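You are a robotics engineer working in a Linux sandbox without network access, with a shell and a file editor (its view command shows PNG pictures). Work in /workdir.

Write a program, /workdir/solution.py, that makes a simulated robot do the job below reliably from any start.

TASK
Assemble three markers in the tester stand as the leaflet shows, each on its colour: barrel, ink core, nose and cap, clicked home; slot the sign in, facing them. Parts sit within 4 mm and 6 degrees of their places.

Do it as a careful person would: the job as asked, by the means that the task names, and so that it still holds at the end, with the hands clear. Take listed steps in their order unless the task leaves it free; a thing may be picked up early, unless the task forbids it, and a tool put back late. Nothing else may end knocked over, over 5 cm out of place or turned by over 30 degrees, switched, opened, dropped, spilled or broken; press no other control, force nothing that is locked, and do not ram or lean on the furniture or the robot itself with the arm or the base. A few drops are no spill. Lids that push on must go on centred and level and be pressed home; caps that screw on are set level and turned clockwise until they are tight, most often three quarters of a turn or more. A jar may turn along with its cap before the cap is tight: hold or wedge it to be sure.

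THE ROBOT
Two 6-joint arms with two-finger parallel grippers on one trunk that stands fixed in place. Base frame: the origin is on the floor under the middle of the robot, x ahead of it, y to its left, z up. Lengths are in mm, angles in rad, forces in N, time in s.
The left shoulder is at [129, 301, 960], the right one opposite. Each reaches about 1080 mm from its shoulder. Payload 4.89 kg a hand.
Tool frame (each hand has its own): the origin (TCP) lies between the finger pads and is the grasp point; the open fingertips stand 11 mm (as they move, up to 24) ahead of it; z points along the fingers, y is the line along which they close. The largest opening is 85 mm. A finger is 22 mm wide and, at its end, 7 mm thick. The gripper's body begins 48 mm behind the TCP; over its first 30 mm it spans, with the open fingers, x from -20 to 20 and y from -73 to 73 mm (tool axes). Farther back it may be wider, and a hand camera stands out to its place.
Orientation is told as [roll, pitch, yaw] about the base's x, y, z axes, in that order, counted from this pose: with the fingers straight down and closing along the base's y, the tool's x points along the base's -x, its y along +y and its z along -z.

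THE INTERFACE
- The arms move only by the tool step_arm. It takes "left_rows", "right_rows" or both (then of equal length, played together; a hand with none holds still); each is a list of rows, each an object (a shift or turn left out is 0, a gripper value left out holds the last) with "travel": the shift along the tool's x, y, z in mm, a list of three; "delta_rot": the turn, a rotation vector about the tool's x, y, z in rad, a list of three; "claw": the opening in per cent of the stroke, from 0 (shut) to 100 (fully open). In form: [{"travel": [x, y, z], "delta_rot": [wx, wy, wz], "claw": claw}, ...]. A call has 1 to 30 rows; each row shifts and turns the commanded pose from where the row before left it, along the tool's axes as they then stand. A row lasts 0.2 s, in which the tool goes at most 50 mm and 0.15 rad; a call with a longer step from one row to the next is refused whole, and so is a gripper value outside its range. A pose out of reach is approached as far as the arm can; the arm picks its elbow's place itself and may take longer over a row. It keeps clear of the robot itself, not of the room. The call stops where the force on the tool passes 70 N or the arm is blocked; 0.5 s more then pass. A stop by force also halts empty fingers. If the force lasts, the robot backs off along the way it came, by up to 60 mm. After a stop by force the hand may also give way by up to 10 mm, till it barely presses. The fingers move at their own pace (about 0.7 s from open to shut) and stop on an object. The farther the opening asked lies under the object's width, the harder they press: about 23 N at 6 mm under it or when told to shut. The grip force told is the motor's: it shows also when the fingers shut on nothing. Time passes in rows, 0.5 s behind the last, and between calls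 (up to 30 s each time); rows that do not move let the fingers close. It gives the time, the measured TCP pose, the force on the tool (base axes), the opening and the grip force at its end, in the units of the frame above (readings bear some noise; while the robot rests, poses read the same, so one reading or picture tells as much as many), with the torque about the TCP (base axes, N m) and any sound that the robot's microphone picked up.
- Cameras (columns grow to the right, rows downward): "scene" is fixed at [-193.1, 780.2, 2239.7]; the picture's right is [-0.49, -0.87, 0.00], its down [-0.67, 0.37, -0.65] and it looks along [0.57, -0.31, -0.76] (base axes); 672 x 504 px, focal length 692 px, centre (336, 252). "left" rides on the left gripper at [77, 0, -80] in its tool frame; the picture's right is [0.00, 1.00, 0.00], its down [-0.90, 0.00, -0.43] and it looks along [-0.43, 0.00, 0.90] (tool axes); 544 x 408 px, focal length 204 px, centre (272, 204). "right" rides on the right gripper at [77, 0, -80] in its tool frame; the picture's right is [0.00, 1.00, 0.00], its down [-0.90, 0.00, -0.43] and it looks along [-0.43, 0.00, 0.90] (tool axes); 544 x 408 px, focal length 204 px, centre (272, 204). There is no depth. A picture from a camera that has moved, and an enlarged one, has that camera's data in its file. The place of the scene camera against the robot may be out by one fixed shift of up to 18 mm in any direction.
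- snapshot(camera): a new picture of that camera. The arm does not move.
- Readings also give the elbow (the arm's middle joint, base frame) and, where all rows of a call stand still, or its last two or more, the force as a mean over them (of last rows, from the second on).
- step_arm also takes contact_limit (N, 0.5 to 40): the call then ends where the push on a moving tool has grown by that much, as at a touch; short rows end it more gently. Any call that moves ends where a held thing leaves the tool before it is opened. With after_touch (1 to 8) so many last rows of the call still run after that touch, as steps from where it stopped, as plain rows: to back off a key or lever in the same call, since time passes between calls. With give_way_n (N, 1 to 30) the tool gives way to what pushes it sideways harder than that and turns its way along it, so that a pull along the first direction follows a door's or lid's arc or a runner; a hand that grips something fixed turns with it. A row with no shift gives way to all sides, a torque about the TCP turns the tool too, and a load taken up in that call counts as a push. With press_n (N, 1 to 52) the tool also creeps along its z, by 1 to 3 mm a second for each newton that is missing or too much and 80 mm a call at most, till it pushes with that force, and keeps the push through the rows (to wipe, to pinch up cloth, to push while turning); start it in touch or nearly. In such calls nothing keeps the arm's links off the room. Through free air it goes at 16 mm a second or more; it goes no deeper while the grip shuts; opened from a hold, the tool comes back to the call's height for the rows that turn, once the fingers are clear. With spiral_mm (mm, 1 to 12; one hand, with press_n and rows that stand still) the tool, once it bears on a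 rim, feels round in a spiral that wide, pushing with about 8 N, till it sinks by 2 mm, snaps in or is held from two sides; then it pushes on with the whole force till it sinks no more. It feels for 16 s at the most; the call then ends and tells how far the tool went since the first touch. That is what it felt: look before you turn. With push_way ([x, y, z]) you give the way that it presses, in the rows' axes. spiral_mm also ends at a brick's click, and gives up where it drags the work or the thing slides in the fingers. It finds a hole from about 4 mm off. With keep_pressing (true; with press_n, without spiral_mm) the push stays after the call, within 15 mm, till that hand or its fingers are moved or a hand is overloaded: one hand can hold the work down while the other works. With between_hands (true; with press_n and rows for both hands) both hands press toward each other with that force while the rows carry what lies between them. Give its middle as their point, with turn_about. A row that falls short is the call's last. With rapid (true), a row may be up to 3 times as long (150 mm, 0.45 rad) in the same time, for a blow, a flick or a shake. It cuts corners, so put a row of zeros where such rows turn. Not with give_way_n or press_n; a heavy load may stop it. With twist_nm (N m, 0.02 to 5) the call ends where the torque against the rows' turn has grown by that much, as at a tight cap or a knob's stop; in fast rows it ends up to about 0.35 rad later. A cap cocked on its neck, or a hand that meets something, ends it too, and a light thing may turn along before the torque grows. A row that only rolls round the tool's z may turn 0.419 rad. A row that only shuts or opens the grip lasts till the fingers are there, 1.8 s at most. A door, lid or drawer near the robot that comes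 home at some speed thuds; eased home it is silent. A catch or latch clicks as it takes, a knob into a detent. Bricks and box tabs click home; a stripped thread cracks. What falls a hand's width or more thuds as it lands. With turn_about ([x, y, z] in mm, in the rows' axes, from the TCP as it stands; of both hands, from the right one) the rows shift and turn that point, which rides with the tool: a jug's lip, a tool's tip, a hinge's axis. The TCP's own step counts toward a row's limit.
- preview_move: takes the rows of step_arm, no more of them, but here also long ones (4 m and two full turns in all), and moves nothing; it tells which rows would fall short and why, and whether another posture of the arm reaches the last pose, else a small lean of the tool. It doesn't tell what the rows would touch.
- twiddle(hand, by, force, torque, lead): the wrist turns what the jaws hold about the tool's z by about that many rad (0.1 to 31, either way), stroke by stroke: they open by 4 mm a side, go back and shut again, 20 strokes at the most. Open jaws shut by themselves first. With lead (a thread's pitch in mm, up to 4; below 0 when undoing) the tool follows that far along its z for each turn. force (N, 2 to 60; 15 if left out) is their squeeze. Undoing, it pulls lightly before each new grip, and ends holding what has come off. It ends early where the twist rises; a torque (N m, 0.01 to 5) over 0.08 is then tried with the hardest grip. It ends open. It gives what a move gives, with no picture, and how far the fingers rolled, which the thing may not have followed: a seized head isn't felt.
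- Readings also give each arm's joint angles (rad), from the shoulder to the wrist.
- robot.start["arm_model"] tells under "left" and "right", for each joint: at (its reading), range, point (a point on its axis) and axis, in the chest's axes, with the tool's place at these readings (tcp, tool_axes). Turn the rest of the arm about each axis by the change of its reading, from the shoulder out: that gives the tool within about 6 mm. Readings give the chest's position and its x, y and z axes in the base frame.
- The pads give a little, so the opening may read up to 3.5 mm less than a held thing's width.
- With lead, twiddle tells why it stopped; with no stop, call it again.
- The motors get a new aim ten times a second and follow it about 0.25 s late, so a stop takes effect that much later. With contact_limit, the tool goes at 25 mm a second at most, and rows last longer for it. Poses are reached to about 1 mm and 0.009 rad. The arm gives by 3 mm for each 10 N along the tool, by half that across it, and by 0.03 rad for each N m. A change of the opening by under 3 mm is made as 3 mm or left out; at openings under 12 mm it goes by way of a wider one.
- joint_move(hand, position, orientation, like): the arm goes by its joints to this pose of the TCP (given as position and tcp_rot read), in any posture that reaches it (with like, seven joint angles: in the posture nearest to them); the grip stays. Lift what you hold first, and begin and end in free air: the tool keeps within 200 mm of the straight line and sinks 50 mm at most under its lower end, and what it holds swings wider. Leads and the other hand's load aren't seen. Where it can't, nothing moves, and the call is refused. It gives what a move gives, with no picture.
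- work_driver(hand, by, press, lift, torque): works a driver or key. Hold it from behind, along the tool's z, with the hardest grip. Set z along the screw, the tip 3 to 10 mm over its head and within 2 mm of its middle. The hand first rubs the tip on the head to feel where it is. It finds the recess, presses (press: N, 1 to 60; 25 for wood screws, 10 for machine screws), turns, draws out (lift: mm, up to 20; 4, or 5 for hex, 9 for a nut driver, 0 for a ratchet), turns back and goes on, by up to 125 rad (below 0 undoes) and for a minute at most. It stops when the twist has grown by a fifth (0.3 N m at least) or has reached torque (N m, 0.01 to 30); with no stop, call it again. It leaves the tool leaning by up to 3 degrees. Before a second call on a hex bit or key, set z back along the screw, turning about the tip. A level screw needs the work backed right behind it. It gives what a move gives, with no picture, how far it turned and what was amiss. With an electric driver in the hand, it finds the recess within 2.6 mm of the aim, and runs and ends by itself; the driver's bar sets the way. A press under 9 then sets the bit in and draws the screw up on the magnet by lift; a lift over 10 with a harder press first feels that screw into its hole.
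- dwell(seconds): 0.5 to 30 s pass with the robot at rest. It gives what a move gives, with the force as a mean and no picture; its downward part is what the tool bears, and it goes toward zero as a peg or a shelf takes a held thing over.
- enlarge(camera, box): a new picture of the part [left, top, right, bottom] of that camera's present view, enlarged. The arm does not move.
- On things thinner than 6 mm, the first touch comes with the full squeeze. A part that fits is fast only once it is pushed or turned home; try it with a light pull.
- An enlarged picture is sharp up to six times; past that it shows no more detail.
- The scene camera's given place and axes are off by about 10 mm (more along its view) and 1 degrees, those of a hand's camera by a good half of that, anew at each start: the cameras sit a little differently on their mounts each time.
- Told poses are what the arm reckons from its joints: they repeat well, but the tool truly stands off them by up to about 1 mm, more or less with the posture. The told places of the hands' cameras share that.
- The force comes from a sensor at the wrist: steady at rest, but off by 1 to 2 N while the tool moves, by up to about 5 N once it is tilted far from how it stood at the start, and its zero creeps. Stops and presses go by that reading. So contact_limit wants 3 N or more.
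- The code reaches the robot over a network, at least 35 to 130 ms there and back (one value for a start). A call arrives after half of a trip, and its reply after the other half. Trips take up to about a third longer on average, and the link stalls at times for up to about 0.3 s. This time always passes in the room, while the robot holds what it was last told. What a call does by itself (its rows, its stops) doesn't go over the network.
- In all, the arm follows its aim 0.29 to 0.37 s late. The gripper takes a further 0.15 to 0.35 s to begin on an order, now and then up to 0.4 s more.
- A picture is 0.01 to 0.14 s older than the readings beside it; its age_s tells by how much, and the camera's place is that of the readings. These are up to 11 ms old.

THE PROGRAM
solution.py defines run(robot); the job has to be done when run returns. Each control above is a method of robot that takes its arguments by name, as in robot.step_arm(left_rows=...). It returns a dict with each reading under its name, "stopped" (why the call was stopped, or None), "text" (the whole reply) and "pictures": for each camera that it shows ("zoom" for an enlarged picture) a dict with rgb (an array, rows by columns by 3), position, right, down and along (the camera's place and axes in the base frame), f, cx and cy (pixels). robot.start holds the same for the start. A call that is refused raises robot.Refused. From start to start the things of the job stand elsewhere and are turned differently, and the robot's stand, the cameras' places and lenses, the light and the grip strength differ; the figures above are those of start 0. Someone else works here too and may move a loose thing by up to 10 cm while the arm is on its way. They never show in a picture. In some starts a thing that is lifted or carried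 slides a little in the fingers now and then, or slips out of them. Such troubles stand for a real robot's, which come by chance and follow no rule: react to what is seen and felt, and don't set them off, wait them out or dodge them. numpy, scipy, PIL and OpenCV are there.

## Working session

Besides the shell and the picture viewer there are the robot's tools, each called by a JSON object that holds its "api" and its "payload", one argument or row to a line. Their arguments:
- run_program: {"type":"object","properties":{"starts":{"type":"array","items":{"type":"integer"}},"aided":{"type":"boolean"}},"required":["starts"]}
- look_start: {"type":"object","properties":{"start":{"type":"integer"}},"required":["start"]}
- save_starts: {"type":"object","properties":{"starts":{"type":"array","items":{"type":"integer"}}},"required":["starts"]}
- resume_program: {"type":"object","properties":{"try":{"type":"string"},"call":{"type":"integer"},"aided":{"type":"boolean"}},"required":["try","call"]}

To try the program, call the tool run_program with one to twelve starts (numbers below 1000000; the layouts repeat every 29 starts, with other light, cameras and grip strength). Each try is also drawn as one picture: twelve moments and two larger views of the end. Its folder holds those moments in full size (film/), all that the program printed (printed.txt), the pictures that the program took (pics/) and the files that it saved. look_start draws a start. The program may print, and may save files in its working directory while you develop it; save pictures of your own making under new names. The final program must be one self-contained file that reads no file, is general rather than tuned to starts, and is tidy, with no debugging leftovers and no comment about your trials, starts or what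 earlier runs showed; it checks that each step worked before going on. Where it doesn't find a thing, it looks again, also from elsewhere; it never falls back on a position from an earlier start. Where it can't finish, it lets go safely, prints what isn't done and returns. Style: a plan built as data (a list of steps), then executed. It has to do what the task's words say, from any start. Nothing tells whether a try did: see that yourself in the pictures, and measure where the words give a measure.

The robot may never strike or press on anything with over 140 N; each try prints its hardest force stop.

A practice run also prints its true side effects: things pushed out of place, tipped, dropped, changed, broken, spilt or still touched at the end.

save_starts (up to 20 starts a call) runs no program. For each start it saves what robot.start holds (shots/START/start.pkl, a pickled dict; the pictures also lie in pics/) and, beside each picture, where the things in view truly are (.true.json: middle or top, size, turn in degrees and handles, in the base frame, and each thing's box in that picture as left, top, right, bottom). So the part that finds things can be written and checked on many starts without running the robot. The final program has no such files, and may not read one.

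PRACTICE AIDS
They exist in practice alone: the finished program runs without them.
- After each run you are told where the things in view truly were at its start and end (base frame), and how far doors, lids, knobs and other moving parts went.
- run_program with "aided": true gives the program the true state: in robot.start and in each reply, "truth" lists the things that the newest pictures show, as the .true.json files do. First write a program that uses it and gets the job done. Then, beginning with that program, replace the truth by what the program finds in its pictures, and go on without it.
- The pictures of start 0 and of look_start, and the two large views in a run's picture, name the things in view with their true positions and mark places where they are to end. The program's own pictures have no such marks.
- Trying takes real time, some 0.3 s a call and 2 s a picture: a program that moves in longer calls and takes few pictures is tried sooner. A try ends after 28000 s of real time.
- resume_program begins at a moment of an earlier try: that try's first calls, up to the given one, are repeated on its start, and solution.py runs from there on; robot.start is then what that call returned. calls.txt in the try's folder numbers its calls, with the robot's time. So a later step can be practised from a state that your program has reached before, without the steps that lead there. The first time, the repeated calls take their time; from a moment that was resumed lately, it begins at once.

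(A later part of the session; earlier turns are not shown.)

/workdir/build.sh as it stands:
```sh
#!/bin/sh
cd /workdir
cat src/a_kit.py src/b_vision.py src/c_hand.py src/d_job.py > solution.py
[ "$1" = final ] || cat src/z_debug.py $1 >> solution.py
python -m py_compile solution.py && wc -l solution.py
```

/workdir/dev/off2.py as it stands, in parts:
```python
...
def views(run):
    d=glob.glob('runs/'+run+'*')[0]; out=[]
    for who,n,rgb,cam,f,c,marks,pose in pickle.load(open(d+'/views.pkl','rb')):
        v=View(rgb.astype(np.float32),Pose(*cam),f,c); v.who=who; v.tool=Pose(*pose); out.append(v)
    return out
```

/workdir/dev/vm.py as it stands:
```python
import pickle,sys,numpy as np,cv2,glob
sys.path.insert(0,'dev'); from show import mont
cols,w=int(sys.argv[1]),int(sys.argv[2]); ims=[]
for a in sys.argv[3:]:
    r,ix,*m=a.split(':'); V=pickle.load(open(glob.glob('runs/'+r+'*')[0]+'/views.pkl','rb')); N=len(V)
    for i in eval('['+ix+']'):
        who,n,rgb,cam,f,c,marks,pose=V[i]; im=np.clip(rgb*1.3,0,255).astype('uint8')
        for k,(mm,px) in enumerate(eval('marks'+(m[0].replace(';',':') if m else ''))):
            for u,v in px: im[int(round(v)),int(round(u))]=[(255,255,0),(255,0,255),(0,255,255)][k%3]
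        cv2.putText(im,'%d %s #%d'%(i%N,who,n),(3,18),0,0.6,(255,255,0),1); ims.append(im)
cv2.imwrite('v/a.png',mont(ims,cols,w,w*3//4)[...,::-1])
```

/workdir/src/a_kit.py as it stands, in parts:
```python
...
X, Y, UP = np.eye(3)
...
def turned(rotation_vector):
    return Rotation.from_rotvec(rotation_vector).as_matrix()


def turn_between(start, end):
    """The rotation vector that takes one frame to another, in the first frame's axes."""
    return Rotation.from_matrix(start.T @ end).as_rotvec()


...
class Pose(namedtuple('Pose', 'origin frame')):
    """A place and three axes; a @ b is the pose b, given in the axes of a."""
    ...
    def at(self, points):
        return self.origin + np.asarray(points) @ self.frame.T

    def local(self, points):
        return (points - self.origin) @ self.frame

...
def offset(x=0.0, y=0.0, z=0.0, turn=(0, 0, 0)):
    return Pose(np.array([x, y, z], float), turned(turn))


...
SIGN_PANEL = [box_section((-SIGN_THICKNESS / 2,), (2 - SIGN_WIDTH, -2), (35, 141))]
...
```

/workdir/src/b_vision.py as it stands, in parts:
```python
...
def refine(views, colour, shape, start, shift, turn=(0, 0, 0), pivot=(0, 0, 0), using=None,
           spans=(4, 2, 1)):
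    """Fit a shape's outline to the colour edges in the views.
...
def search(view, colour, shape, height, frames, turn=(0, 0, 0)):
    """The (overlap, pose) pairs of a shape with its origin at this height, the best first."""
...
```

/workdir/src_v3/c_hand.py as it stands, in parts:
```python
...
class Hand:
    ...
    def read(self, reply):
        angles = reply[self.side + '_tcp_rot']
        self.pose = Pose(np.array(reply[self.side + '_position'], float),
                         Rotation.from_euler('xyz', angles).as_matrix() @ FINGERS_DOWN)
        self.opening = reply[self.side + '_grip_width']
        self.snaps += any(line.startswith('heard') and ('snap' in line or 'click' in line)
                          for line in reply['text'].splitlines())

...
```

```bash
cd /workdir && sed -n '421,$p' src/d_job.py
```

```text
        hand.move(tool.shifted(20 * UP), step=20)
        hand.feel(tool.shifted(-3 * UP))
        foot = hand.pose.at(self.hold.origin)
        self.let_go(part.width + 12)
        hand.move(hand.pose.shifted(40 * UP), step=10)
        return foot

    def fetch_loose(self, part, colour, near):
        """Pick a part up from wherever it has come to rest, and bring it upright to the stand."""
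        hand, misses = self.hand, 0
        for _ in range(20):
            pose = self.find_loose(part, colour, near)
            if part is CORE:
                pose = min(pose, end_over_end(part, pose), key=lambda p: np.linalg.norm(p.origin - near))
            near, grips = pose.origin, self.loose_grips(part, colour, pose)
            if misses >= min(len(grips), 3):
                self.shove(part, pose)
                misses = 0
                continue
            grip = grips[misses]
            self.come_over(grip.tool, grip.opening)
            if not (self.lies_as_seen(part, colour, pose) and self.close_on(part, grip.part, grip.tool)):
                hand.move(grip.tool.shifted(APPROACH * UP), step=10)
                misses += 1
            elif grip.direct:
                self.bring_to_clearing(self.stand.frame @ self.hold.frame.T)
                self.come_before(part, colour)
                return
            else:
                near, misses = self.lay_down(part), 0
        raise Trouble('the fingers do not get hold of it')

    # -------------------------------------------------------------- seating parts

    def check_held(self, width):
        if self.hand.opening < 0.6 * width:
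            raise Lost('the fingers are empty')

    def let_go(self, opening):
        self.hold = None
        self.hand.grip(opening)

    def measure_hold(self, part, colour):
        """Bring the part's pose in the fingers up to date."""
        self.check_held(part.width)
        guess, pivot = self.hand.pose @ self.hold, waist(part) * UP
        view = self.hand.look(guess.at([0 * UP, part.length * UP]), 22)

        def in_the_light(points):
            _, y, z = self.hold.at(points).T
            return (np.abs(y) < 0.4 * part.width) | (z > TIP_AHEAD - 6)

        pose, share = refine([view], colour, part.shape, guess, (3, 2, 3), (0.02, 0.02, 0), pivot,
                             in_the_light)
        if share < 0.7:
            for drop, tilt in product((0, 10), (-0.3, -0.1, 0.1, 0.3)):
                start = guess @ offset(z=pivot[2] - drop, turn=tilt * Y) @ offset(z=-pivot[2])
                other, other_share = refine([view], colour, part.shape, start, (8, 2, 10), (0.04, 0.2, 0),
                                            pivot, in_the_light, spans=(8, 4, 2, 1))
                if other_share > share + 0.1:
                    pose, share = other, other_share
        self.hold = self.hand.pose.inverse() @ pose

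    def foot_height(self):
        return self.hand.pose.at(self.hold.origin)[2] - self.level(0)

    def hover(self, part, colour):
        """Hold the part over its place and measure both; returns the point of entry."""
        for _ in range(3):
            tool = self.place(colour) @ offset(x=8, z=self.hover_height(part)) @ self.hold.inverse()
            self.hand.rise(tool.origin[2])
            self.hand.move(tool, step=self.pace(part))
            self.measure_hold(part, colour)
            target = self.measure_place(colour)
            if target:
                return Pose(target.at(part.entry * UP), self.stand.frame)
            self.find_stand_again()
            self.come_before(part, colour)
        raise Trouble('its place in the stand is not to be made out')

    def lower_in(self, part, entry):
        """Lower the part from a point of entry; returns whether it went all the way."""
        hand = self.hand
        hand.settle(entry.shifted(2.5 * UP) @ self.hold.inverse(), self.hold)
        tips = hand.pose.origin[2] - tip_drop(hand.pose.frame) - self.level(self.foot_height())
        goal = part.seat - 1.5 if part.click else max(part.seat - 1.5, part.entry + 2.5 - tips)
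        for force in (0, 8):
            if force:
                hand.press(force, rows=4)
            hand.feel(hand.pose.shifted(min(goal - self.foot_height(), -0.1) * UP))
            self.check_held(part.width)
            if self.foot_height() < goal + 5:
                return True
        return False

    def insert(self, part, colour):
        """Put the held part into its place, press it on if it clicks, and let it go."""
        snaps = self.hand.snaps
        for nudge in NUDGES:
            if self.lower_in(part, self.hover(part, colour) @ offset(*nudge)):
                break
        else:
            raise Trouble('it does not go into its place')
        if part.click and self.hand.snaps == snaps:
            self.hand.press(part.click)
        self.let_go(part.width + 20)

    def push_home(self, part, colour, excess, force):
        """Press with the fingertips on a part that sits too high in its place."""
        hand = self.hand
        foot = self.place(colour) @ offset(z=part.seat + excess)
        above, at_ledge = (foot @ Pose((height + TIP_AHEAD) * UP, FINGERS_DOWN)
                           for height in (part.length + 15, part.ledge + 4))
        hand.move(above, opening=part.width + 10)
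        hand.settle(above)
        if hand.feel(at_ledge):
            hand.grip(0)
            hand.press(force, rows=14)
            hand.grip(part.width + 20)
        hand.move(above, step=10)

    def excess(self, part, colour):
        """How far slanting looks show the part over its seat, or None if it is not there."""
        hand = self.hand
        before = [p for p in self.fitted[colour] if p is not part]
        shape, top = station(before + [part]), part.seat + part.length
        hand.rise(self.level(max(top, part.entry + part.length - 20) + 20 + TIP_AHEAD))
        for swing in SWINGS[:2]:
            place = self.place(colour) @ offset(turn=swing * UP)
            hand.move(place @ Pose(np.array([-40, 0, top + 20 + TIP_AHEAD]), FINGERS_DOWN), opening=STROKE)
            view = hand.look(place.at([0 * UP, top * UP]), 28)
            below, _ = refine([view], colour, shape, place, (3, 3, 0),
                              using=lambda p: abs(p[:, 2] - 41) < 6 if before else p[:, 2] < 0.015)
            for raised in (0, 8, 16) if part.click else (0,):
                pose, share = refine([view], colour, shape, below @ offset(z=raised), (0.05, 1, 10),
                                     using=lambda p: p[:, 2] > max(part.entry + 3, top - 15), spans=(5, 2, 1))
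                excess = pose.origin[2] - below.origin[2]
                if share > 0.7 and excess > -3.5:
                    return excess
        return None

    def is_home(self, part, colour, snaps):
        """Whether the part is in its place, after pushing it on if it has not yet clicked."""
        for force in (part.click + 4, part.click + 12, None):
            excess = self.excess(part, colour)
            if excess is None or not part.click:
                return excess is not None and excess < 3.5
            if excess < 3.5 and self.hand.snaps > snaps:
                return True
            if force:
                self.push_home(part, colour, excess, force)
        raise Trouble('it does not click home')

    def fit(self, part, colour):
        """Fetch one part and seat it in the place of its colour."""
        hand, near = self.hand, self.stand.at((CLEARING, 0, BOARD))
        if colour == COLOURS[0]:
            self.overviews = []
        for attempt in range(12):
            try:
                if attempt or not self.fetch_stored(part, colour):
                    self.fetch_loose(part, colour, near)
                snaps = hand.snaps
                self.insert(part, colour)
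            except Lost:
                print(f'The {colour} {part.name} slipped out of the fingers.')
                snaps = hand.snaps
                self.let_go(part.width + 20)
            near = self.at_level(hand.pose, BOARD).origin
            if np.hypot(*self.place(colour).local(near)[:2]) < 40 and self.is_home(part, colour, snaps):
                self.fitted[colour].append(part)
                return
        raise Trouble('it does not stay in its place')

    def survey(self):
        """Check that the markers stand in their places, and take the stand's heading from them."""
        for _ in range(2):
            self.travel(self.stand @ Pose(np.array([-40.0, 0, CRUISE - 25]), FINGERS_DOWN), STROKE)
            rings = [self.place(colour).origin for colour in sorted(COLOURS, key=self.places.get)
                     if self.measure_place(colour)]
            if len(rings) == len(COLOURS):
                frame = frame_of(UP, rings[-1] - rings[0])
                if np.linalg.norm(turn_between(self.stand.frame, frame)) > 0.005:
                    self.stand = Pose(self.stand.origin, frame)
                self.stand = Pose(rings[1], self.stand.frame)
                return
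            self.find_stand_again()
        raise Trouble('the three markers are not to be made out')

    # -------------------------------------------------------------- the sign

    def measure_sign(self, guess):
        """The sign's pose from two views of its yellow panel, or None."""
        middle, views = guess.at((0, -SIGN_WIDTH / 2, 90)), []
        for swing in (0.45, -0.45):
            frame = guess.frame @ turned(swing * UP) @ turned(-0.55 * Y) @ FINGERS_DOWN
            self.travel(self.hand.reachable(self.hand.aimed(middle, frame, 320, rise=0.25)), STROKE)
            views.append(self.hand.look(middle, 85))
        pose, share = refine(views, 'yellow', SIGN_PANEL, guess, (10, 10, 10), (0.01, 0.1, 0.1),
                             guess.local(middle), spans=(12, 6, 3, 1))
        return pose if share > 0.5 else None

    def spot_sign(self, view, height, leans):
        """The sign's pose, if a view shows it with its foot at this height; else None."""
        frames = [self.stand.frame @ turned(yaw * UP) @ turned(-lean * Y)
                  for yaw, lean in product((0, -0.2, 0.2, -0.4, 0.4), leans)]
        matches = search(view, 'yellow', SIGN_PANEL, self.level(height), frames, (0, 0.05, 0.3))
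        return self.measure_sign(matches[0][1]) if matches and matches[0][0] > 0.45 else None

    def find_sign(self):
        """The sign's pose in its holder or, after a slip, leaning on the markers."""
        at_holder, at_markers = self.stand.at((50, 200, 20)), self.stand.at((20, 0, 70))
        for swing in SWINGS:
            pose = (self.spot_sign(self.overview(at_holder, swing), SIGN_STORED, (0,))
                    or self.spot_sign(self.overview(at_markers, swing, 0.8), 0, (0.25, 0.45)))
            if pose:
                return pose
        for view in self.look_round(at_holder):
            pose = self.spot_sign(view, SIGN_STORED, (0,))
            if pose:
                return pose
        raise Trouble('it is nowhere to be seen standing')

    def slot(self):
        """The left end of the slot."""
        return self.stand @ offset(SLOT_BEHIND, SLOT_LENGTH / 2)

    def grip_sign(self, pose):
        """Shut the fingers on the sign, which stands in this pose; the pads square it up."""
        self.hand.grip(0)
        self.check_held(SIGN_THICKNESS)
        held, in_plane = self.hand.pose.inverse() @ pose, np.array([1, 0, 1])
        self.hold = Pose(held.origin * in_plane,
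                         frame_of(held.frame[:, 2] * in_plane, held.frame[:, 1] * in_plane))

    def grip_for_sign(self, pose):
        """The tool's pose at the sign's upper left corner, slanting and leaning to suit the reach."""
        stretch, corner = self.hand.stretch, offset(0, -20, SIGN_HEIGHT - 35)
        lifted, over_slot = pose @ offset(z=SIGN_LIFT), self.slot() @ offset(turn=-0.02 * Y)
        slant = min((Pose(np.zeros(3), turned(-angle * X) @ frame_of(-UP, X)) for angle in SIGN_SLANTS),
                    key=lambda slant: max(stretch(at @ corner @ slant) for at in (lifted, over_slot)))
        grips = [corner @ offset(turn=-lean * Y) @ slant for lean in (0, 0.04, 0.08)]
        return next((grip for grip in grips if stretch(lifted @ grip) < FULL_STRETCH - 5), grips[-1])

    def fetch_sign(self):
        """Lift the sign from where it stands and bring it before the slot."""
        hand, pose = self.hand, self.find_sign()
        grip = self.grip_for_sign(pose)
        hand.move(hand.reachable(pose @ offset(-40, -70, 80) @ grip), opening=34)
        hand.move(pose @ offset(0, -70, 75) @ grip)
        if not hand.feel(pose @ grip, limit=5, step=5):
            raise Trouble('the fingers do not get round it')
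        hand.settle(pose @ grip, tolerance=0.4)
        self.grip_sign(pose)
        self.taken_at = hand.pose
        hand.move(hand.pose.shifted(SIGN_LIFT * pose.frame[:, 2]), step=8)
        way = [self.before_slot(22)]
        if self.foot_height() < 10:
            way.insert(0, self.at_level(hand.pose @ self.hold @ offset(-7, -35), 22) @ self.hold.inverse())
        hand.move(*way, step=14)

    def before_slot(self, height):
        """The tool's pose that holds the sign just before the slot, with its foot at a height."""
        return self.slot() @ offset(-14, -3, height, turn=-0.04 * Y) @ self.hold.inverse()

    def measure_corner(self, view, guess):
        """The held sign's pose, from its left edge across and from the end of its foot along."""
        across = {'shift': (2, 0, 0), 'spans': (3, 1),
                  'using': lambda p: (p[:, 1] > -0.1) & (abs(p[:, 2] - 15) < 14)}
        along = {'shift': (0, 20, 0), 'spans': (12, 2), 'using': lambda p: (p[:, 1] > -0.1) & (p[:, 2] < 0.1)}
        for slid in (0, 15, 30):
            pose, _ = refine([view], 'white', SIGN, guess @ offset(y=slid), **across)
            pose, foot_share = refine([view], 'white', SIGN, pose, **along)
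            pose, edge_share = refine([view], 'white', SIGN, pose, **across)
            if min(foot_share, edge_share) > 0.55:
                return pose
        return guess

    def hover_sign(self):
        """Hold the sign before the slot and measure both.

        Returns the slot's left end, and whether the sign has slid in the fingers.
        """
        hand = self.hand
        touched = not hand.feel(self.before_slot(12), step=5)
        self.check_held(SIGN_THICKNESS)
        view, guess = hand.look(self.slot().at((-7, 0, 0)), 34), hand.pose @ self.hold
        slot, share = refine([view], 'black', SLOT, self.slot(), (3, 3, 0), spans=(3, 1.5, 1),
                             using=lambda p: p[:, 1] > -20)
        sign = self.measure_corner(view, guess)
        self.hold = hand.pose.inverse() @ sign
        return slot if share > 0.5 else self.slot(), touched or np.linalg.norm(sign.origin - guess.origin) > 2.5

    def regrip_sign(self):
        """Stand the sign on its foot before the slot, so that it levels itself, and grip it anew."""
        hand = self.hand
        hand.move(self.before_slot(max(self.foot_height(), 12)), step=8)
        hand.feel(self.before_slot(-10), step=2)
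        standing = self.at_level(hand.pose @ self.hold, 0)
        hand.grip(13)
        hand.feel(standing @ self.hold.inverse(), step=5)
        self.grip_sign(standing)
        hand.move(self.before_slot(12), step=5)

    def lower_sign(self, slot):
        """Dip the left corner into the slot, draw it to the end, level the sign and sink it."""
        hand = self.hand

        def tool(inside, height, roll):
            return slot @ offset(0, -inside, height, turn=(-roll, -0.02, 0)) @ self.hold.inverse()

        hand.settle(tool(2.5, 2, 0.05), self.hold, tolerance=0.25)
        way = [(2.5, -4, 0.05), (0.2, -4, 0.05), (0.2, -6, 0), (0.4, -SLOT_DEPTH - 1.5, 0)]
        for inside, height, roll in way:
            hand.feel(tool(inside, height, roll), limit=4, step=2, about=self.hold)
            self.check_held(SIGN_THICKNESS)
            if self.foot_height() > height + (4 if height < -10 else 2):
                hand.move(hand.pose.shifted((12 - self.foot_height()) * UP), step=5)
                return False
        return True

    def insert_sign(self):
        for attempt, nudge in enumerate(SIGN_NUDGES):
            slot, slid = self.hover_sign()
            if slid or attempt % 3 == 2:
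                self.regrip_sign()
                slot, _ = self.hover_sign()
            if self.lower_sign(slot @ offset(*nudge)):
                return
        raise Trouble('it does not go into the slot')

    def slot_sign(self):
        """Bring the sign from its holder and sink it into the slot, its face towards the markers."""
        hand = self.hand
        for _ in range(6):
            try:
                if self.hold is None:
                    self.fetch_sign()
                else:
                    hand.rise(hand.pose.origin[2] + 48, step=8)
                    self.regrip_sign()
                self.insert_sign()
            except Lost:
                print('The sign slipped in the fingers.')
                hand.grip(0)
                if hand.opening > 0.6 * SIGN_THICKNESS:
                    continue
            self.let_go(25)
            hand.move(hand.reachable(hand.pose @ offset(z=-30)), step=15)
            hand.move(hand.reachable(hand.pose.shifted(45 * UP)), step=15)
            home = self.slot() @ offset(z=-SLOT_DEPTH)
            pose = self.measure_sign(home)
            if pose and np.linalg.norm(pose.origin - home.origin) < 4:
                return
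        raise Trouble('it does not stay in the slot')

    # -------------------------------------------------------------- the end

    def put_down(self):
        """Set what is still held down where it was taken, and open the fingers."""
        hand = self.hand
        if self.hold is None:
            return
        height = max(self.level(CRUISE), self.taken_at.origin[2])
        hand.move(hand.reachable(hand.pose.shifted(max(height - hand.pose.origin[2], 0) * UP)), step=15)
        hand.move(hand.reachable(self.taken_at.shifted((height - self.taken_at.origin[2]) * UP)), step=15)
        hand.feel(self.taken_at, step=5)
        self.let_go(hand.opening + 20)

    def withdraw(self):
        hand = self.hand
        if self.stand is not None:
            hand.move(hand.reachable(self.at_level(hand.pose, LOOKOUT)))
            back = Pose(self.stand.at((-250, 0, LOOKOUT)), self.stand.frame @ FINGERS_DOWN)
            hand.move(hand.reachable(back), opening=STROKE)


# ------------------------------------------------------------------ the plan

Step = namedtuple('Step', 'what action arguments', defaults=((),))

PLAN = [
    Step('park the right hand', Job.park),
    Step('find the stand', Job.find_stand),
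    Step('calibrate the camera on the rings', Job.calibrate),
    *(Step(f'fit the {colour} {part.name}', Job.fit, (part, colour))
      for part in PARTS for colour in COLOURS),
    Step('check the markers', Job.survey),
    Step('slot the sign in', Job.slot_sign),
]

# These follow the plan, however far it has got.
CLOSING = [
    Step('put down what is held', Job.put_down),
    Step('take the hand clear', Job.withdraw),
]


def succeeds(step, job, robot):
    try:
        step.action(job, *step.arguments)
    except (Trouble, robot.Refused) as trouble:
        print(f'Could not {step.what}: {trouble}.')
        return False
    return True


def run(robot):
    job = Job(robot)
    undone = list(dropwhile(lambda step: succeeds(step, job, robot), PLAN))
    for step in CLOSING:
        succeeds(step, job, robot)
    print('Not done: ' + '; '.join(step.what for step in undone) + '.' if undone else 'All steps done.')
```

```bash
cd /workdir && cat src/z_debug.py dev/sdrop.py; ls runs | tail -20; for s in 56 50 54; do echo == $s; tail -n 45 runs/025_start$s/log.txt | cut -c1-170; done
```

```text
# ================= debug wrapper (development only) =================
import functools, pickle, sys, time
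np.set_printoptions(precision=2, suppress=True, linewidth=200)
_LOG=open('log.txt','w',buffering=1); _VIEWS=[]; _T=[0]; _N=[0]; _TRUTH={}
def _log(*a): print('%6.1f #%d'%(_T[0],_N[0]),*a,file=_LOG)
_read=Hand.read
def _r(self,reply):
    _read(self,reply); _T[0]=reply['time_s']; self.F=np.array(reply[self.side+'_wrist_force']); self.gf=reply[self.side+'_grip_force']
    ex=[l[:220] for l in reply['text'].split('\n') if not l.startswith(('time_s','left_','right_','chest','left joints','right joints')) and 'changed by as much' not in l and l.strip()]
    if ex and reply['time_s']>0: _log('   TEXT',ex)
Hand.read=_r
_refine=refine
def refine(views,colour,shape,start,*a,**k):
    pose,share=_refine(views,colour,shape,start,*a,**k); who=sys._getframe(1).f_code.co_name
    if who not in('search','solve_mount','search_loose','match_loose'):
        _log('    refine',who,colour,'d',start.local(pose.origin),'deg',np.degrees(turn_between(start.frame,pose.frame)),'share %.2f'%share,'at',pose.origin)
        for v in views:
            if hasattr(v,'marks'): v.marks.append((who,v.project(border(v,shape,pose)[0])))
    return pose,share
_look=Hand.look
def _l(self,*a,**k):
    v=_look(self,*a,**k); v.marks=[]; v.who=sys._getframe(1).f_code.co_name; v.n=len(_VIEWS); _VIEWS.append((v.who,_N[0],np.clip(v.rgb,0,255).astype('uint8'),tuple(v.camera),v.focal,v.centre,v.marks,tuple(self.pose))); _log('   look',v.n,v.who); return v
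Hand.look=_l
def _wrap(cls,name,after):
    f=getattr(cls,name)
    @functools.wraps(f)
    def g(self,*a,**k):
        r=f(self,*a,**k); _log('  ',name,after(self,r,*a,**k)); return r
    setattr(cls,name,g)
_wrap(Hand,'feel',lambda s,r,p,*a,**k:'%s err %s F %s w %.1f'%(r,s.pose.origin-p.origin,s.F,s.opening))
_wrap(Hand,'press',lambda s,r,f,*a,**k:'%s z %.1f F %s snaps %d'%(f,s.pose.origin[2],s.F,s.snaps))
_wrap(Hand,'grip',lambda s,r,o:'%s w %.1f f %.1f'%(o,s.opening,s.gf))
_wrap(Hand,'settle',lambda s,r,p,about=offset(),**k:'err %s deg %s stretch %.0f'%(s.pose.at(about.origin)-p.at(about.origin),np.degrees(turn_between(p.frame,s.pose.frame)),s.stretch(p)))
_wrap(Job,'lower_in',lambda s,r,part,e:'%s %s foot %.1f'%(part.name,r,s.foot_height()))
_wrap(Job,'lower_sign',lambda s,r,e:'%s foot %.1f'%(r,s.foot_height()))
_wrap(Job,'loose_grips',lambda s,r,part,c,p:'%s n %d axis %s at %s '%(part.name,len(r),p.frame[:,2],p.at(part.length/2*UP))+(('direct %s toolz %s'%(r[0].direct,r[0].tool.frame[:,2])) if r else ''))
_wrap(Job,'match_obscured',lambda s,r,*a:['%.2f'%m for m,p in r])
_wrap(Job,'regrip_sign',lambda s,r:'done')
_wrap(Job,'shove',lambda s,r,*a:'done')
_wrap(Job,'close_on',lambda s,r,*a:r)
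_wrap(Job,'excess',lambda s,r,part,c:'%s %s %s'%(c,part.name,r))
_wrap(Job,'take',lambda s,r,part,c,p:'%s %s %s'%(c,part.name,r))
_wrap(Job,'spot_part',lambda s,r,v,part,c:'%s %s view %d %s'%(c,part.name,v.n,[p.origin.round().tolist() for p in r]))
_wrap(Job,'spot_stand',lambda s,r,v,h:'%s %s'%(r,s.stand.origin if r else h))
_solve=solve_mount
def solve_mount(*a):
    r=_solve(*a); _log('mount',r[0].origin,np.degrees(turn_between(np.eye(3),r[0].frame)),'stand',r[1].origin,np.degrees(turn_between(np.eye(3),r[1].frame)),'scatter %.2f'%r[2]); return r
_sl=search_loose
def search_loose(views,colour,shape,cells):
    near=sys._getframe(1).f_locals['point']; t=time.time(); r=best_first(_sl(views,colour,shape,cells)); _log('    search_loose near',near.round(),'%.1fs'%(time.time()-t),[('%.2f'%m,p.frame[:,2].round(2).tolist()) for m,p in r[:4]])
    for v in views:
        if r: v.marks.append(('l',v.project(border(v,shape,r[0][1])[0])))
        v.marks.append(('truth',np.zeros((0,2)))); _EXTRA[v.n]=(colour,[p.name for p in PARTS if p.shape is shape][0],near,dict(_TRUTH))
    return r
_EXTRA={}
class _Robot:
    def __init__(s,r): s._r=r; s.start=r.start; s.Refused=r.Refused
    def __getattr__(s,n):
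        f=getattr(s._r,n)
        def g(**k):
            _N[0]+=1; r=f(**k)
            for t in r.get('truth',[]):
                o=_TRUTH.get(t['name'])
                if o and np.abs(np.array(o['centre'])-t['centre']).max()>1.5: _log('      TRUTH',t['name'],t['centre'],t['tilt'],t['yaw'])
                _TRUTH[t['name']]=t
            return r
        return g
_run=run
def run(robot):
    try: _run(_Robot(robot))
    finally: pickle.dump(_VIEWS,open('views.pkl','wb')); pickle.dump(_EXTRA,open('extra.pkl','wb'))
# ---- dev: drop the sign on purpose; MODE 0 keeps it between the fingers, MODE 1 lets it fall over ----
import random
_rng=random.Random(int(time.time()*1000)); _SD=[]; _SJ=[None]
_slot=Job.slot_sign
def _s(self):
    _SJ[0]=self; _SD[:]=[(_rng.uniform(5,300),0),(_rng.uniform(30,40),1)]; _log('=== FIT tester sign drop',_SD); _slot(self)
_splay=Hand.play; _ARM=[False]
_hov=Job.hover_sign
def _h(self):
    r=_hov(self)
    if len(_SD)==1:
        _SD.pop(); self.hand.move(self.before_slot(_rng.uniform(3,22)).shifted(np.array([_rng.uniform(0,10),_rng.uniform(0,40),0])))
        try: _splay(self.hand,[{'claw':100}]+[{'travel':[0,0,0]}]*3)
        except Lost: pass
        self.hand.move(self.hand.pose.shifted(np.array([-15,0,0]))); self.hand.move(self.hand.reachable(self.hand.pose.shifted(np.array([-25,0,75]))),step=10)
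        _log('=== DROPPED over',self.hand.pose.origin); raise Lost('on purpose')
    return r
Job.hover_sign=_h
def _sp(self,rows,**o):
    j=_SJ[0]
    if j and j.hold and len(_SD)==2 and not o:
        for i,r in enumerate(rows):
            _SD[0]=(_SD[0][0]-np.linalg.norm(r.get('travel',[0,0,0])),0)
            if _SD[0][0]<0:
                _SD.pop(0); k=max(i-1,0); rows=[dict(r) for r in rows[:i+3]]; rows[k].setdefault('travel',[0,0,0]); rows[k]['claw']=14
                try: _splay(self,rows+[{'travel':[0,0,0]}]*2)
                except Lost: pass
                _log('=== DROPPED at',self.pose.origin); raise Lost('dropped on purpose')
    return _splay(self,rows,**o)
Hand.play=_sp
PLAN=[s._replace(action=_s) if s.action is _slot else s for s in PLAN]
023_start41
023_start42
023_start43
023_start44
023_start45
023_start46
023_start47
023_start48
023_start49
024_start19
024_start21
024_start50
024_start51
024_start52
024_start53
025_start19
025_start50
025_start54
025_start55
025_start56
== 56
 562.2 #327       TRUTH green marker nose [841.0, 349.0, 863.0] 2 -90.0
 562.2 #327       TRUTH green jumbo cap [841.0, 349.0, 876.0] 2 -89.0
 563.5 #328       TRUTH green ink core [844.0, 349.0, 814.0] 0 -91.0
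 563.5 #328       TRUTH tester sign [858.0, 415.0, 876.0] 25 -83.0
 563.5 #328       TRUTH red marker nose [839.0, 407.0, 863.0] 3 -90.0
 563.5 #328       TRUTH green marker nose [844.0, 349.0, 863.0] 0 -90.0
 563.5 #328       TRUTH green jumbo cap [844.0, 349.0, 876.0] 0 -89.0
 566.3 #328 === DROPPED over [ 843.5  424.9 1019.5]
 568.2 #329    grip 0 w 0.0 f 25.8
 570.0 #330    grip 25 w 24.8 f 0.1
 577.9 #334    look 79 measure_sign
 580.5 #336    look 80 measure_sign
 580.5 #336     refine measure_sign yellow d [-3.96 -0.1  14.83] deg [-0.09 -4.48  5.77] share 0.10 at [892.13 420.99 778.04]
 582.6 #338    look 81 overview
 585.0 #340    look 82 measure_sign
 587.6 #342    look 83 measure_sign
 587.6 #342     refine measure_sign yellow d [  9.05  -6.96 -28.11] deg [-0.75 -5.56 19.41] share 0.08 at [988.98 715.43 723.72]
 591.3 #344    look 84 overview
 593.4 #346    look 85 measure_sign
 596.1 #348    look 86 measure_sign
 596.1 #348     refine measure_sign yellow d [-6.79 -1.25 -7.95] deg [ 0.14 -5.91  8.59] share 0.31 at [887.63 496.45 782.69]
 599.4 #350    look 87 overview
 602.2 #352    look 88 overview
 604.3 #354    look 89 measure_sign
 607.0 #356    look 90 measure_sign
 607.0 #356     refine measure_sign yellow d [15.73 -5.81 13.44] deg [ 1.54 -8.84 -7.15] share 0.20 at [896.29 525.73 811.  ]
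 609.7 #358    look 91 overview
 611.9 #360    look 92 overview
 615.4 #362    look 93 measure_sign
 618.1 #364    look 94 measure_sign
 618.1 #364     refine measure_sign yellow d [ 7.44 -5.76 -0.76] deg [-0.39 -1.35 -8.01] share 0.32 at [883.66 498.47 794.33]
 620.4 #366    look 95 overview
 622.9 #368    look 96 measure_sign
 625.5 #370    look 97 measure_sign
 625.5 #370     refine measure_sign yellow d [ 2.31 -1.19  3.87] deg [ 0.44 -0.23  2.31] share 0.12 at [993.79 721.47 757.14]
 627.8 #372    look 98 overview
 629.8 #374    look 99 overview
 632.3 #376    look 100 overview
 634.7 #378    look 101 overview
 637.8 #380    look 102 overview
 642.4 #382    look 103 overview
 645.8 #384    look 104 overview
 648.1 #386    look 105 overview
 650.3 #388    look 106 overview
 652.8 #390    look 107 overview
== 50
 569.3 #348    look 87 overview
 571.5 #350    look 88 measure_sign
 574.0 #352    look 89 measure_sign
 574.0 #352     refine measure_sign yellow d [ 0.12  0.16 -1.17] deg [0.09 0.16 0.21] share 1.00 at [951.42 547.12 752.04]
 583.3 #355    feel True err [-0.45  0.39  1.29] F [-0.5  0.2  0.2] w 34.0
 585.9 #357    settle err [-0.25  0.19  0.39] deg [ 0.29  0.02 -0.19] stretch 792
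 587.3 #358    grip 0 w 3.2 f 31.6
 587.3 #359       TRUTH tester sign [943.0, 476.0, 878.0] 3 -90.0
 589.4 #360       TRUTH tester sign [982.0, 346.0, 849.0] 53 -98.0
 593.9 #360 === DROPPED at [925.8 311.6 961.7]
 593.9 #361       TRUTH tester sign [1022.0, 352.0, 772.0] 110 -87.0
 595.2 #361    grip 0 w 0.0 f 29.2
 596.7 #362    grip 25 w 24.8 f 0.1
 604.5 #366    look 90 measure_sign
 607.0 #368    look 91 measure_sign
 607.0 #368     refine measure_sign yellow d [ 0.05 -4.51 -4.88] deg [-0.3  -6.02 10.24] share 0.05 at [945.56 315.99 758.33]
 609.0 #370    look 92 overview
 611.4 #372    look 93 measure_sign
 613.9 #374    look 94 measure_sign
 613.9 #374     refine measure_sign yellow d [-12.36  -5.79  19.65] deg [-0.13  0.23 -0.02] share 0.27 at [958.11 428.35 772.83]
 616.1 #376    look 95 overview
 618.4 #378    look 96 overview
 621.2 #380    look 97 overview
 623.3 #382    look 98 measure_sign
 625.9 #384    look 99 measure_sign
 625.9 #384     refine measure_sign yellow d [ 16.87   9.43 -12.74] deg [-0.35 -0.74 -0.7 ] share 0.06 at [988.45 494.16 784.85]
 628.6 #386    look 100 overview
 631.6 #388    look 101 measure_sign
 634.1 #390    look 102 measure_sign
 634.1 #390     refine measure_sign yellow d [-11.27   4.16  19.33] deg [-0.07 -1.07 -0.36] share 0.20 at [956.14 469.68 771.52]
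 636.1 #392    look 103 overview
 638.5 #394    look 104 overview
 640.9 #396    look 105 measure_sign
 643.4 #398    look 106 measure_sign
 643.4 #398     refine measure_sign yellow d [-4.28 -5.54 12.41] deg [-0.12 -5.08  0.18] share 0.27 at [967.59 429.13 767.61]
 645.6 #400    look 107 overview
 647.6 #402    look 108 overview
 650.1 #404    look 109 overview
 652.5 #406    look 110 overview
 655.4 #408    look 111 overview
 659.9 #410    look 112 overview
 663.3 #412    look 113 overview
 665.4 #414    look 114 overview
 667.6 #416    look 115 overview
 669.9 #418    look 116 overview
== 54
 494.3 #293    look 73 measure_place
 494.3 #293     refine measure_place green d [ 0.09 -0.13 -0.  ] deg [0. 0. 0.] share 0.99 at [844.03 349.96 793.42]
 494.3 #293     refine measure_place green d [ 0.15 -0.21 -0.06] deg [ 0.03 -0.23 -0.  ] share 0.98 at [844.18 349.75 793.36]
 494.3 #294    look 74 measure_place
 494.3 #294     refine measure_place red d [-0.04 -0.14 -0.  ] deg [-0. -0. -0.] share 0.99 at [843.94 407.82 793.42]
 494.3 #294     refine measure_place red d [ 0.28 -0.35 -0.05] deg [ 0.14 -0.22  0.  ] share 0.90 at [844.23 407.47 793.37]
 494.3 #294 === FIT tester sign drop [(190.42837852712043, 0), (36.816993989466454, 1)]
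 498.4 #297    look 75 overview
 500.6 #299    look 76 measure_sign
 503.3 #301    look 77 measure_sign
 503.3 #301     refine measure_sign yellow d [ 0.53  0.21 -0.92] deg [0.32 0.08 0.27] share 1.00 at [902.14 647.18 752.07]
 513.0 #304    feel True err [-0.38  0.46  0.41] F [-1.   0.  -0.2] w 34.4
 514.3 #305    settle err [-0.08  0.36 -0.39] deg [-0.33  0.28  0.09] stretch 760
 515.8 #306    grip 0 w 2.8 f 21.6
 515.8 #307       TRUTH tester sign [894.0, 577.0, 878.0] 4 -90.0
 517.9 #308       TRUTH tester sign [949.0, 660.0, 763.0] 88 10.0
 521.8 #308 === DROPPED at [879.2 454.2 961.5]
 523.1 #309    grip 0 w 0.0 f 21.6
 524.4 #310    grip 25 w 24.8 f 0.1
 532.1 #314    look 78 measure_sign
 534.8 #316    look 79 measure_sign
 534.8 #316     refine measure_sign yellow d [-15.34   1.6   48.02] deg [-0.24 -7.63 -1.2 ] share 0.07 at [880.24 422.08 811.43]
 536.8 #318    look 80 overview
 539.6 #320    look 81 overview
 542.0 #322    look 82 overview
 544.9 #324    look 83 overview
 547.1 #326    look 84 measure_sign
 549.7 #328    look 85 measure_sign
 549.7 #328     refine measure_sign yellow d [ 2.65  3.64 -4.91] deg [ 0.3  -7.03  7.84] share 0.06 at [875.21 562.95 790.43]
 552.4 #330    look 86 overview
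 554.6 #332    look 87 overview
 557.0 #334    look 88 overview
 558.7 #336    look 89 overview
 560.8 #338    look 90 measure_sign
 563.4 #340    look 91 measure_sign
 563.4 #340     refine measure_sign yellow d [17.97  2.29 -9.71] deg [-0.25  1.19 -6.88] share 0.05 at [945.07 716.58 743.26]
 565.9 #342    look 92 overview
 568.3 #344    look 93 overview
 570.7 #346    look 94 overview
 573.7 #348    look 95 overview
 578.4 #350    look 96 overview
 581.8 #352    look 97 overview
 584.0 #354    look 98 overview
 586.2 #356    look 99 overview
 588.6 #358    look 100 overview
```

```bash
cd /workdir && python dev/vm.py 3 520 "025_start56:84,85,86,88,92,93" && cat dev/off2.py
```

```text
import pickle,glob,sys,time
for f in ('a_kit','b_vision','c_hand','d_job'): exec(open('src/%s.py'%f).read())
sys.path.insert(0,'dev'); from show import mont
np.set_printoptions(precision=2, suppress=True, linewidth=170)
def views(run):
    d=glob.glob('runs/'+run+'*')[0]; out=[]
    for who,n,rgb,cam,f,c,marks,pose in pickle.load(open(d+'/views.pkl','rb')):
        v=View(rgb.astype(np.float32),Pose(*cam),f,c); v.who=who; v.tool=Pose(*pose); out.append(v)
    return out
```

View /workdir/v/a.png

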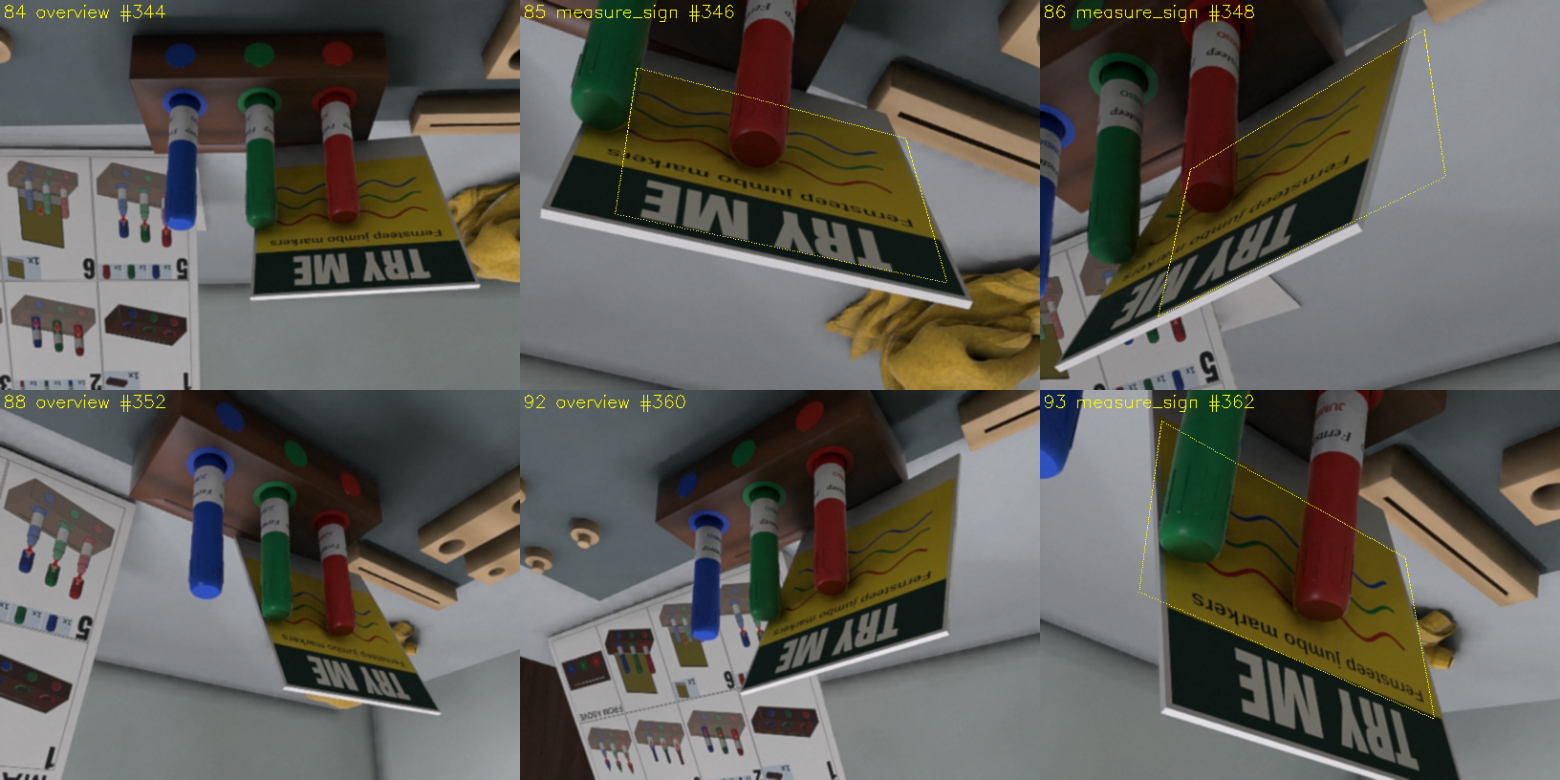

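```bash
cd /workdir && cat > /tmp/t1.py <<'EOF'
exec(open('dev/off2.py').read())
V=views('025_start56')
import re
log=open('runs/025_start56/log.txt').read()
m=[l for l in log.split('\n') if 'mount' in l][-1]; print(m)
stand=Pose(np.array([844.2,350,793.4]),np.eye(3))
for ov,pair in ((84,(85,86)),(88,(89,90)),(92,(93,94))):
    frames=[turned(yaw*UP)@turned(-lean*Y) for yaw,lean in product((0,-0.2,0.2,-0.4,0.4),(0.25,0.45))]
    ms=search(V[ov],'yellow',SIGN_PANEL,793.4,frames,(0,0.05,0.3))
    print(ov,[(round(s,2),p.at((0,-70,91)).round(),np.degrees(turn_between(np.eye(3),p.frame)).round()) for s,p in ms[:3]])
    guess=ms[0][1]; middle=guess.at((0,-70,90)); vs=[V[i] for i in pair]
    for sh in ((0,0,0),(0,-20,0),(0,20,0),(-15,0,0),(15,0,0),(0,0,15),(0,0,-15)):
        t=time.time()
        p,s=refine(vs,'yellow',SIGN_PANEL,guess@offset(*sh),(10,10,10),(0.01,0.1,0.1),guess.local(middle),spans=(12,6,3,1))
        p2,s2=refine(vs,'yellow',SIGN_PANEL,p,(10,10,10),(0.01,0.1,0.1),guess.local(middle),spans=(12,6,3,1))
        print('   ',sh,'%.2f'%s,p.at((0,-70,91)),np.degrees(turn_between(np.eye(3),p.frame)),'again %.2f'%s2,p2.at((0,-70,91)),'%.2fs'%(time.time()-t))
EOF
python /tmp/t1.py
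```

```text
  29.3 #18 mount [-0.11 -1.6  -4.23] [0.42 0.81 0.65] stand [844.26 350.46 793.21] [0.   0.   0.05] scatter 0.28
84 [(np.float64(0.51), array([874., 431., 883.]), array([-2., -8., -5.])), (np.float64(0.49), array([871., 430., 873.]), array([ -3., -25.,  -8.])), (np.float64(0.29), array([820., 373., 883.]), array([-1., -7.,  5.]))]
    (0, 0, 0) 0.31 [868.59 428.44 876.03] [ -2.51 -14.31   4.34] again 0.30 [862.71 423.34 881.59] 0.10s
    (0, -20, 0) 0.28 [871.66 405.26 875.89] [ -2.04 -14.33   4.48] again 0.30 [868.79 407.98 875.79] 0.10s
    (0, 20, 0) 0.13 [888.98 456.09 866.93] [ -0.14 -15.1   -6.63] again 0.17 [888.32 453.9  863.14] 0.10s
    (-15, 0, 0) 0.16 [863.31 428.63 879.81] [ -3.04 -15.23   0.34] again 0.31 [862.48 424.53 881.43] 0.11s
    (15, 0, 0) 0.10 [894.54 430.89 884.  ] [ -1.71 -10.9  -10.58] again 0.13 [894.28 431.46 885.47] 0.10s
    (0, 0, 15) 0.12 [856.12 430.05 912.38] [-2.34 -9.3   0.94] again 0.11 [851.9  428.22 915.92] 0.12s
    (0, 0, -15) 0.30 [867.37 427.28 877.23] [ -2.5  -14.57   4.45] again 0.35 [859.93 421.67 882.9 ] 0.10s
88 [(np.float64(0.49), array([878., 447., 874.]), array([  5., -27.,  26.])), (np.float64(0.46), array([883., 446., 876.]), array([  2., -27.,  15.])), (np.float64(0.29), array([825., 365., 882.]), array([ 1., -4.,  8.]))]
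    (0, 0, 0) 0.19 [872.75 437.8  878.05] [  9.87 -34.99  18.6 ] again 0.19 [875.06 435.8  879.22] 0.10s
    (0, -20, 0) 0.16 [889.37 428.28 870.47] [  3.31 -29.29  29.2 ] again 0.17 [890.34 427.01 870.42] 0.10s
    (0, 20, 0) 0.19 [889.43 478.37 868.26] [  8.08 -28.96  18.03] again 0.16 [889.72 479.62 870.82] 0.10s
    (-15, 0, 0) 0.22 [872.4  442.11 867.14] [  6.52 -22.58  14.79] again 0.27 [866.19 424.91 871.04] 0.11s
    (15, 0, 0) 0.16 [899.52 453.77 873.58] [  6.01 -33.14  27.08] again 0.18 [895.16 452.49 871.3 ] 0.09s
    (0, 0, 15) 0.11 [881.8  444.07 893.48] [  3.13 -20.48  24.18] again 0.13 [884.68 445.41 894.18] 0.10s
    (0, 0, -15) 0.19 [880.7  443.66 865.78] [  5.8  -19.17  17.26] again 0.27 [865.99 423.75 871.17] 0.10s
92 [(np.float64(0.6), array([866., 421., 875.]), array([  5., -23.,  20.])), (np.float64(0.49), array([857., 448., 873.]), array([  3., -24.,   8.]))]
    (0, 0, 0) 0.32 [864.15 416.28 872.13] [  6.67 -24.    12.22] again 0.34 [863.23 416.29 872.57] 0.10s
    (0, -20, 0) 0.33 [864.55 414.79 872.  ] [  6.75 -23.86  12.34] again 0.33 [863.35 416.3  872.51] 0.10s
    (0, 20, 0) 0.30 [853.59 446.47 875.67] [  6.63 -24.69  13.61] again 0.30 [854.02 449.35 875.23] 0.10s
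    (-15, 0, 0) 0.32 [864.3  415.56 872.09] [  6.76 -23.91  12.3 ] again 0.34 [862.82 416.35 872.77] 0.10s
    (15, 0, 0) 0.14 [885.94 423.95 879.56] [  1.01 -26.54  32.1 ] again 0.18 [885.23 424.65 880.26] 0.09s
    (0, 0, 15) 0.17 [857.67 414.09 901.26] [  5.6  -22.96  15.41] again 0.16 [845.24 413.14 906.26] 0.11s
    (0, 0, -15) 0.32 [864.69 416.3  871.86] [  6.82 -23.94  12.38] again 0.32 [863.45 416.31 872.46] 0.11s
```

```bash
cd /workdir && cp -r src src_v4 && ./build.sh final && awk 'length>108{print FILENAME": "FNR": "length}' src/[a-d]_*.py; python -m pyflakes solution.py 2>&1 | head; python - <<'EOF'
import ast,collections,re
src=open('/workdir/solution.py').read()
t=ast.parse(src)
defs=set()
for n in ast.walk(t):
    if isinstance(n,(ast.FunctionDef,ast.ClassDef)): defs.add(n.name)
for n in t.body:
    if isinstance(n,ast.Assign):
        for x in ast.walk(n.targets[0]):
            if isinstance(x,ast.Name): defs.add(x.id)
    if isinstance(n,(ast.Import,ast.ImportFrom)):
        for a in n.names: defs.add(a.asname or a.name)
for d in sorted(defs):
    if len(re.findall(r'\b'+re.escape(d)+r'\b',src))<2: print('unused',d)
# unused locals / params
for f in ast.walk(t):
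    if isinstance(f,ast.FunctionDef):
        st=set(a.arg for a in f.args.args); ld=set()
        for n in ast.walk(f):
            if isinstance(n,ast.Name):
                (st if isinstance(n.ctx,ast.Store) else ld).add(n.id)
        u=st-ld-{'_','self'}
        if u: print(f.name,u)
EOF
grep -n '#' solution.py | cut -c1-150
```

```text
1446 solution.py
src/d_job.py: 335: 109
src/d_job.py: 386: 111
src/d_job.py: 556: 110
src/d_job.py: 690: 110
src/d_job.py: 712: 112
python3.13: No module named pyflakes
unused __matmul__
15:# ------------------------------------------------------------------ geometry
68:# ------------------------------------------------------------------ the kit
70:# A shape is a list of convex sections, given by their corners in the thing's own axes.
94:# From the part's foot:  hidden, what its rack covers; tips, where the fingertips end on it;
95:#                        ledge, where its full width ends.
96:# From the stand:        row, where it is kept; stored, the height of its foot there;
97:#                        entry, where the foot meets its place; seat, where the foot ends.
98:# click is the push that snaps it home.
126:# The stand's axes start in its middle ring: x towards the slot, y along the row of rings.
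134:# What rises from the table, as (x from, x to, y from, y to, top).
141:    (40, 80, 142, 316, -26),    # the sign's holder
142:    (42, 66, 155, 300, 143),    # the sign
145:# The sign's axes start at the left end of its foot: x out of its back, z up its edge.
167:# ------------------------------------------------------------------ seeing
169:# How purely a pixel shows each colour, and the level from which it counts as that colour.
445:# ------------------------------------------------------------------ the hand
614:# ------------------------------------------------------------------ the job
616:# Heights of the tool point over the stand's top: clear of the sign, and for looking round.
618:# Parts are carried along a lane before the stand, their feet just clear of the racks and pegs.
620:# Where to look for the stand, from the left shoulder, and for other things, from the stand.
624:# From where to look at a loose part, in pairs: so far beyond it, and so far to either side.
626:# Turns round a thing from which to look at it, since glare may hide it from one side.
628:# Views of the rings for the camera's mount: turn of the tool, distance, shift along the row.
632:# Where to try in turn when a part does not go in at the place that was measured.
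635:# The same for the sign: across the slot, and towards its end.
637:# How far the sign is drawn up out of its holder, and the tool's slants to choose from.
639:# For loose parts: the free middle of the board, from the stand; the height from which the
640:# fingers feel their way down; and the angles to try between the tool and the part's axis.
644:# A direct grip is one in which the part can be seated without being laid down again.
651:        self.stand = None                       # the stand's pose
652:        self.places = {}                        # each ring's place along the stand
655:        self.hold = None                        # the held thing's pose in the tool's axes
656:        self.taken_at = None                    # the tool's pose when it was taken
657:        self.emptied = []                       # the poses in which stored parts stood
659:    # -------------------------------------------------------------- looking round
739:    # -------------------------------------------------------------- getting ready
774:    # -------------------------------------------------------------- markers
864:    # -------------------------------------------------------------- loose parts
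1066:    # -------------------------------------------------------------- seating parts
1223:    # -------------------------------------------------------------- the sign
1390:    # -------------------------------------------------------------- the end
1411:# ------------------------------------------------------------------ the plan
1425:# These follow the plan, however far it has got.
```

```bash
cd /workdir && cat dev/sub.py; grep -l 'take .* False' runs/*/log.txt | head -30; ls runs/023_start37; cat runs/023_start37/printed.txt; cat dev/end.py; cat dev/marg.py
```

```text
def sub(p,*pairs):
    s=open(p).read()
    for a,b in pairs:
        assert s.count(a)==1,(p,a,s.count(a)); s=s.replace(a,b)
    open(p,'w').write(s)
def between(p,a,b,new):
    s=open(p).read(); i=s.index(a); j=s.index(b,i); open(p,'w').write(s[:i]+new+s[j:])
runs/013_start5/log.txt
runs/014_start12/log.txt
runs/014_start13/log.txt
runs/014_start14/log.txt
runs/014_start15/log.txt
runs/015_start13/log.txt
runs/015_start23/log.txt
runs/019_start15/log.txt
runs/023_start37/log.txt
calls.txt
extra.pkl
film
film.png
log.txt
pics
printed.txt
solution.py
views.pkl
All steps done.
import sys,glob,re
# summary of lowest shares and retries per run
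for d in sorted(glob.glob('runs/'+sys.argv[1]+'*')):
    L=open(d+'/log.txt').read().splitlines(); m={}
    for l in L:
        r=re.search(r'refine (\w+) .*share (\S+)',l)
        if r: m[r[1]]=min(m.get(r[1],1),float(r[2]))
    sc=[l.split()[-1] for l in L if ' mount ' in l]
    print(d[5:],'sc',sc,' '.join('%s %.2f'%(k.replace('measure_',''),v) for k,v in m.items()),'| fails',[l.split()[1]+':'+l.split()[2] for l in L if re.search(r'(lower_in|lower_sign|close_on|take) .*False',l)],'regrip',sum('regrip_sign' in l for l in L),'push',sum('grip 0' in l for l in L)-13)
import glob,re,sys,collections,numpy as np
runs=sorted(set(sum([glob.glob('runs/'+p+'*') for p in sys.argv[1:]],[])))
ex=collections.defaultdict(list); tk=collections.defaultdict(list); mp=[]
for r in runs:
    try: L=open(r+'/log.txt').read().splitlines()
    except: continue
    buf=[]
    for l in L:
        if ' look ' in l and l.split()[-1] in('excess',): buf=[]; vi=l.split()[-2]
        m=re.search(r'refine excess (\w+) d \[(.*?)\].*share ([\d.]+)',l)
        if m: buf.append((float(m[3]),float(m[2].split()[2])))
        m=re.search(r'   excess (\w+) (.*) (\S+)$',l)
        if m and 'refine' not in l:
            ex[(m[2],m[3]=='None')].append((max(b[0] for b in buf[1:]),r[5:]+':'+vi,m[1]))
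        if ' look ' in l and l.split()[-1]=='take': vi=l.split()[-2]
        m=re.search(r'refine take (\w+) .*share ([\d.]+)',l)
        if m: tk[0].append((float(m[2]),r[5:]+':'+vi,m[1]))
for k,v in sorted(ex.items()):
    v.sort(reverse=k[1]); print(k,len(v),v[:6])
v=sorted(tk[0]); print('take',len(v),v[:25])
```

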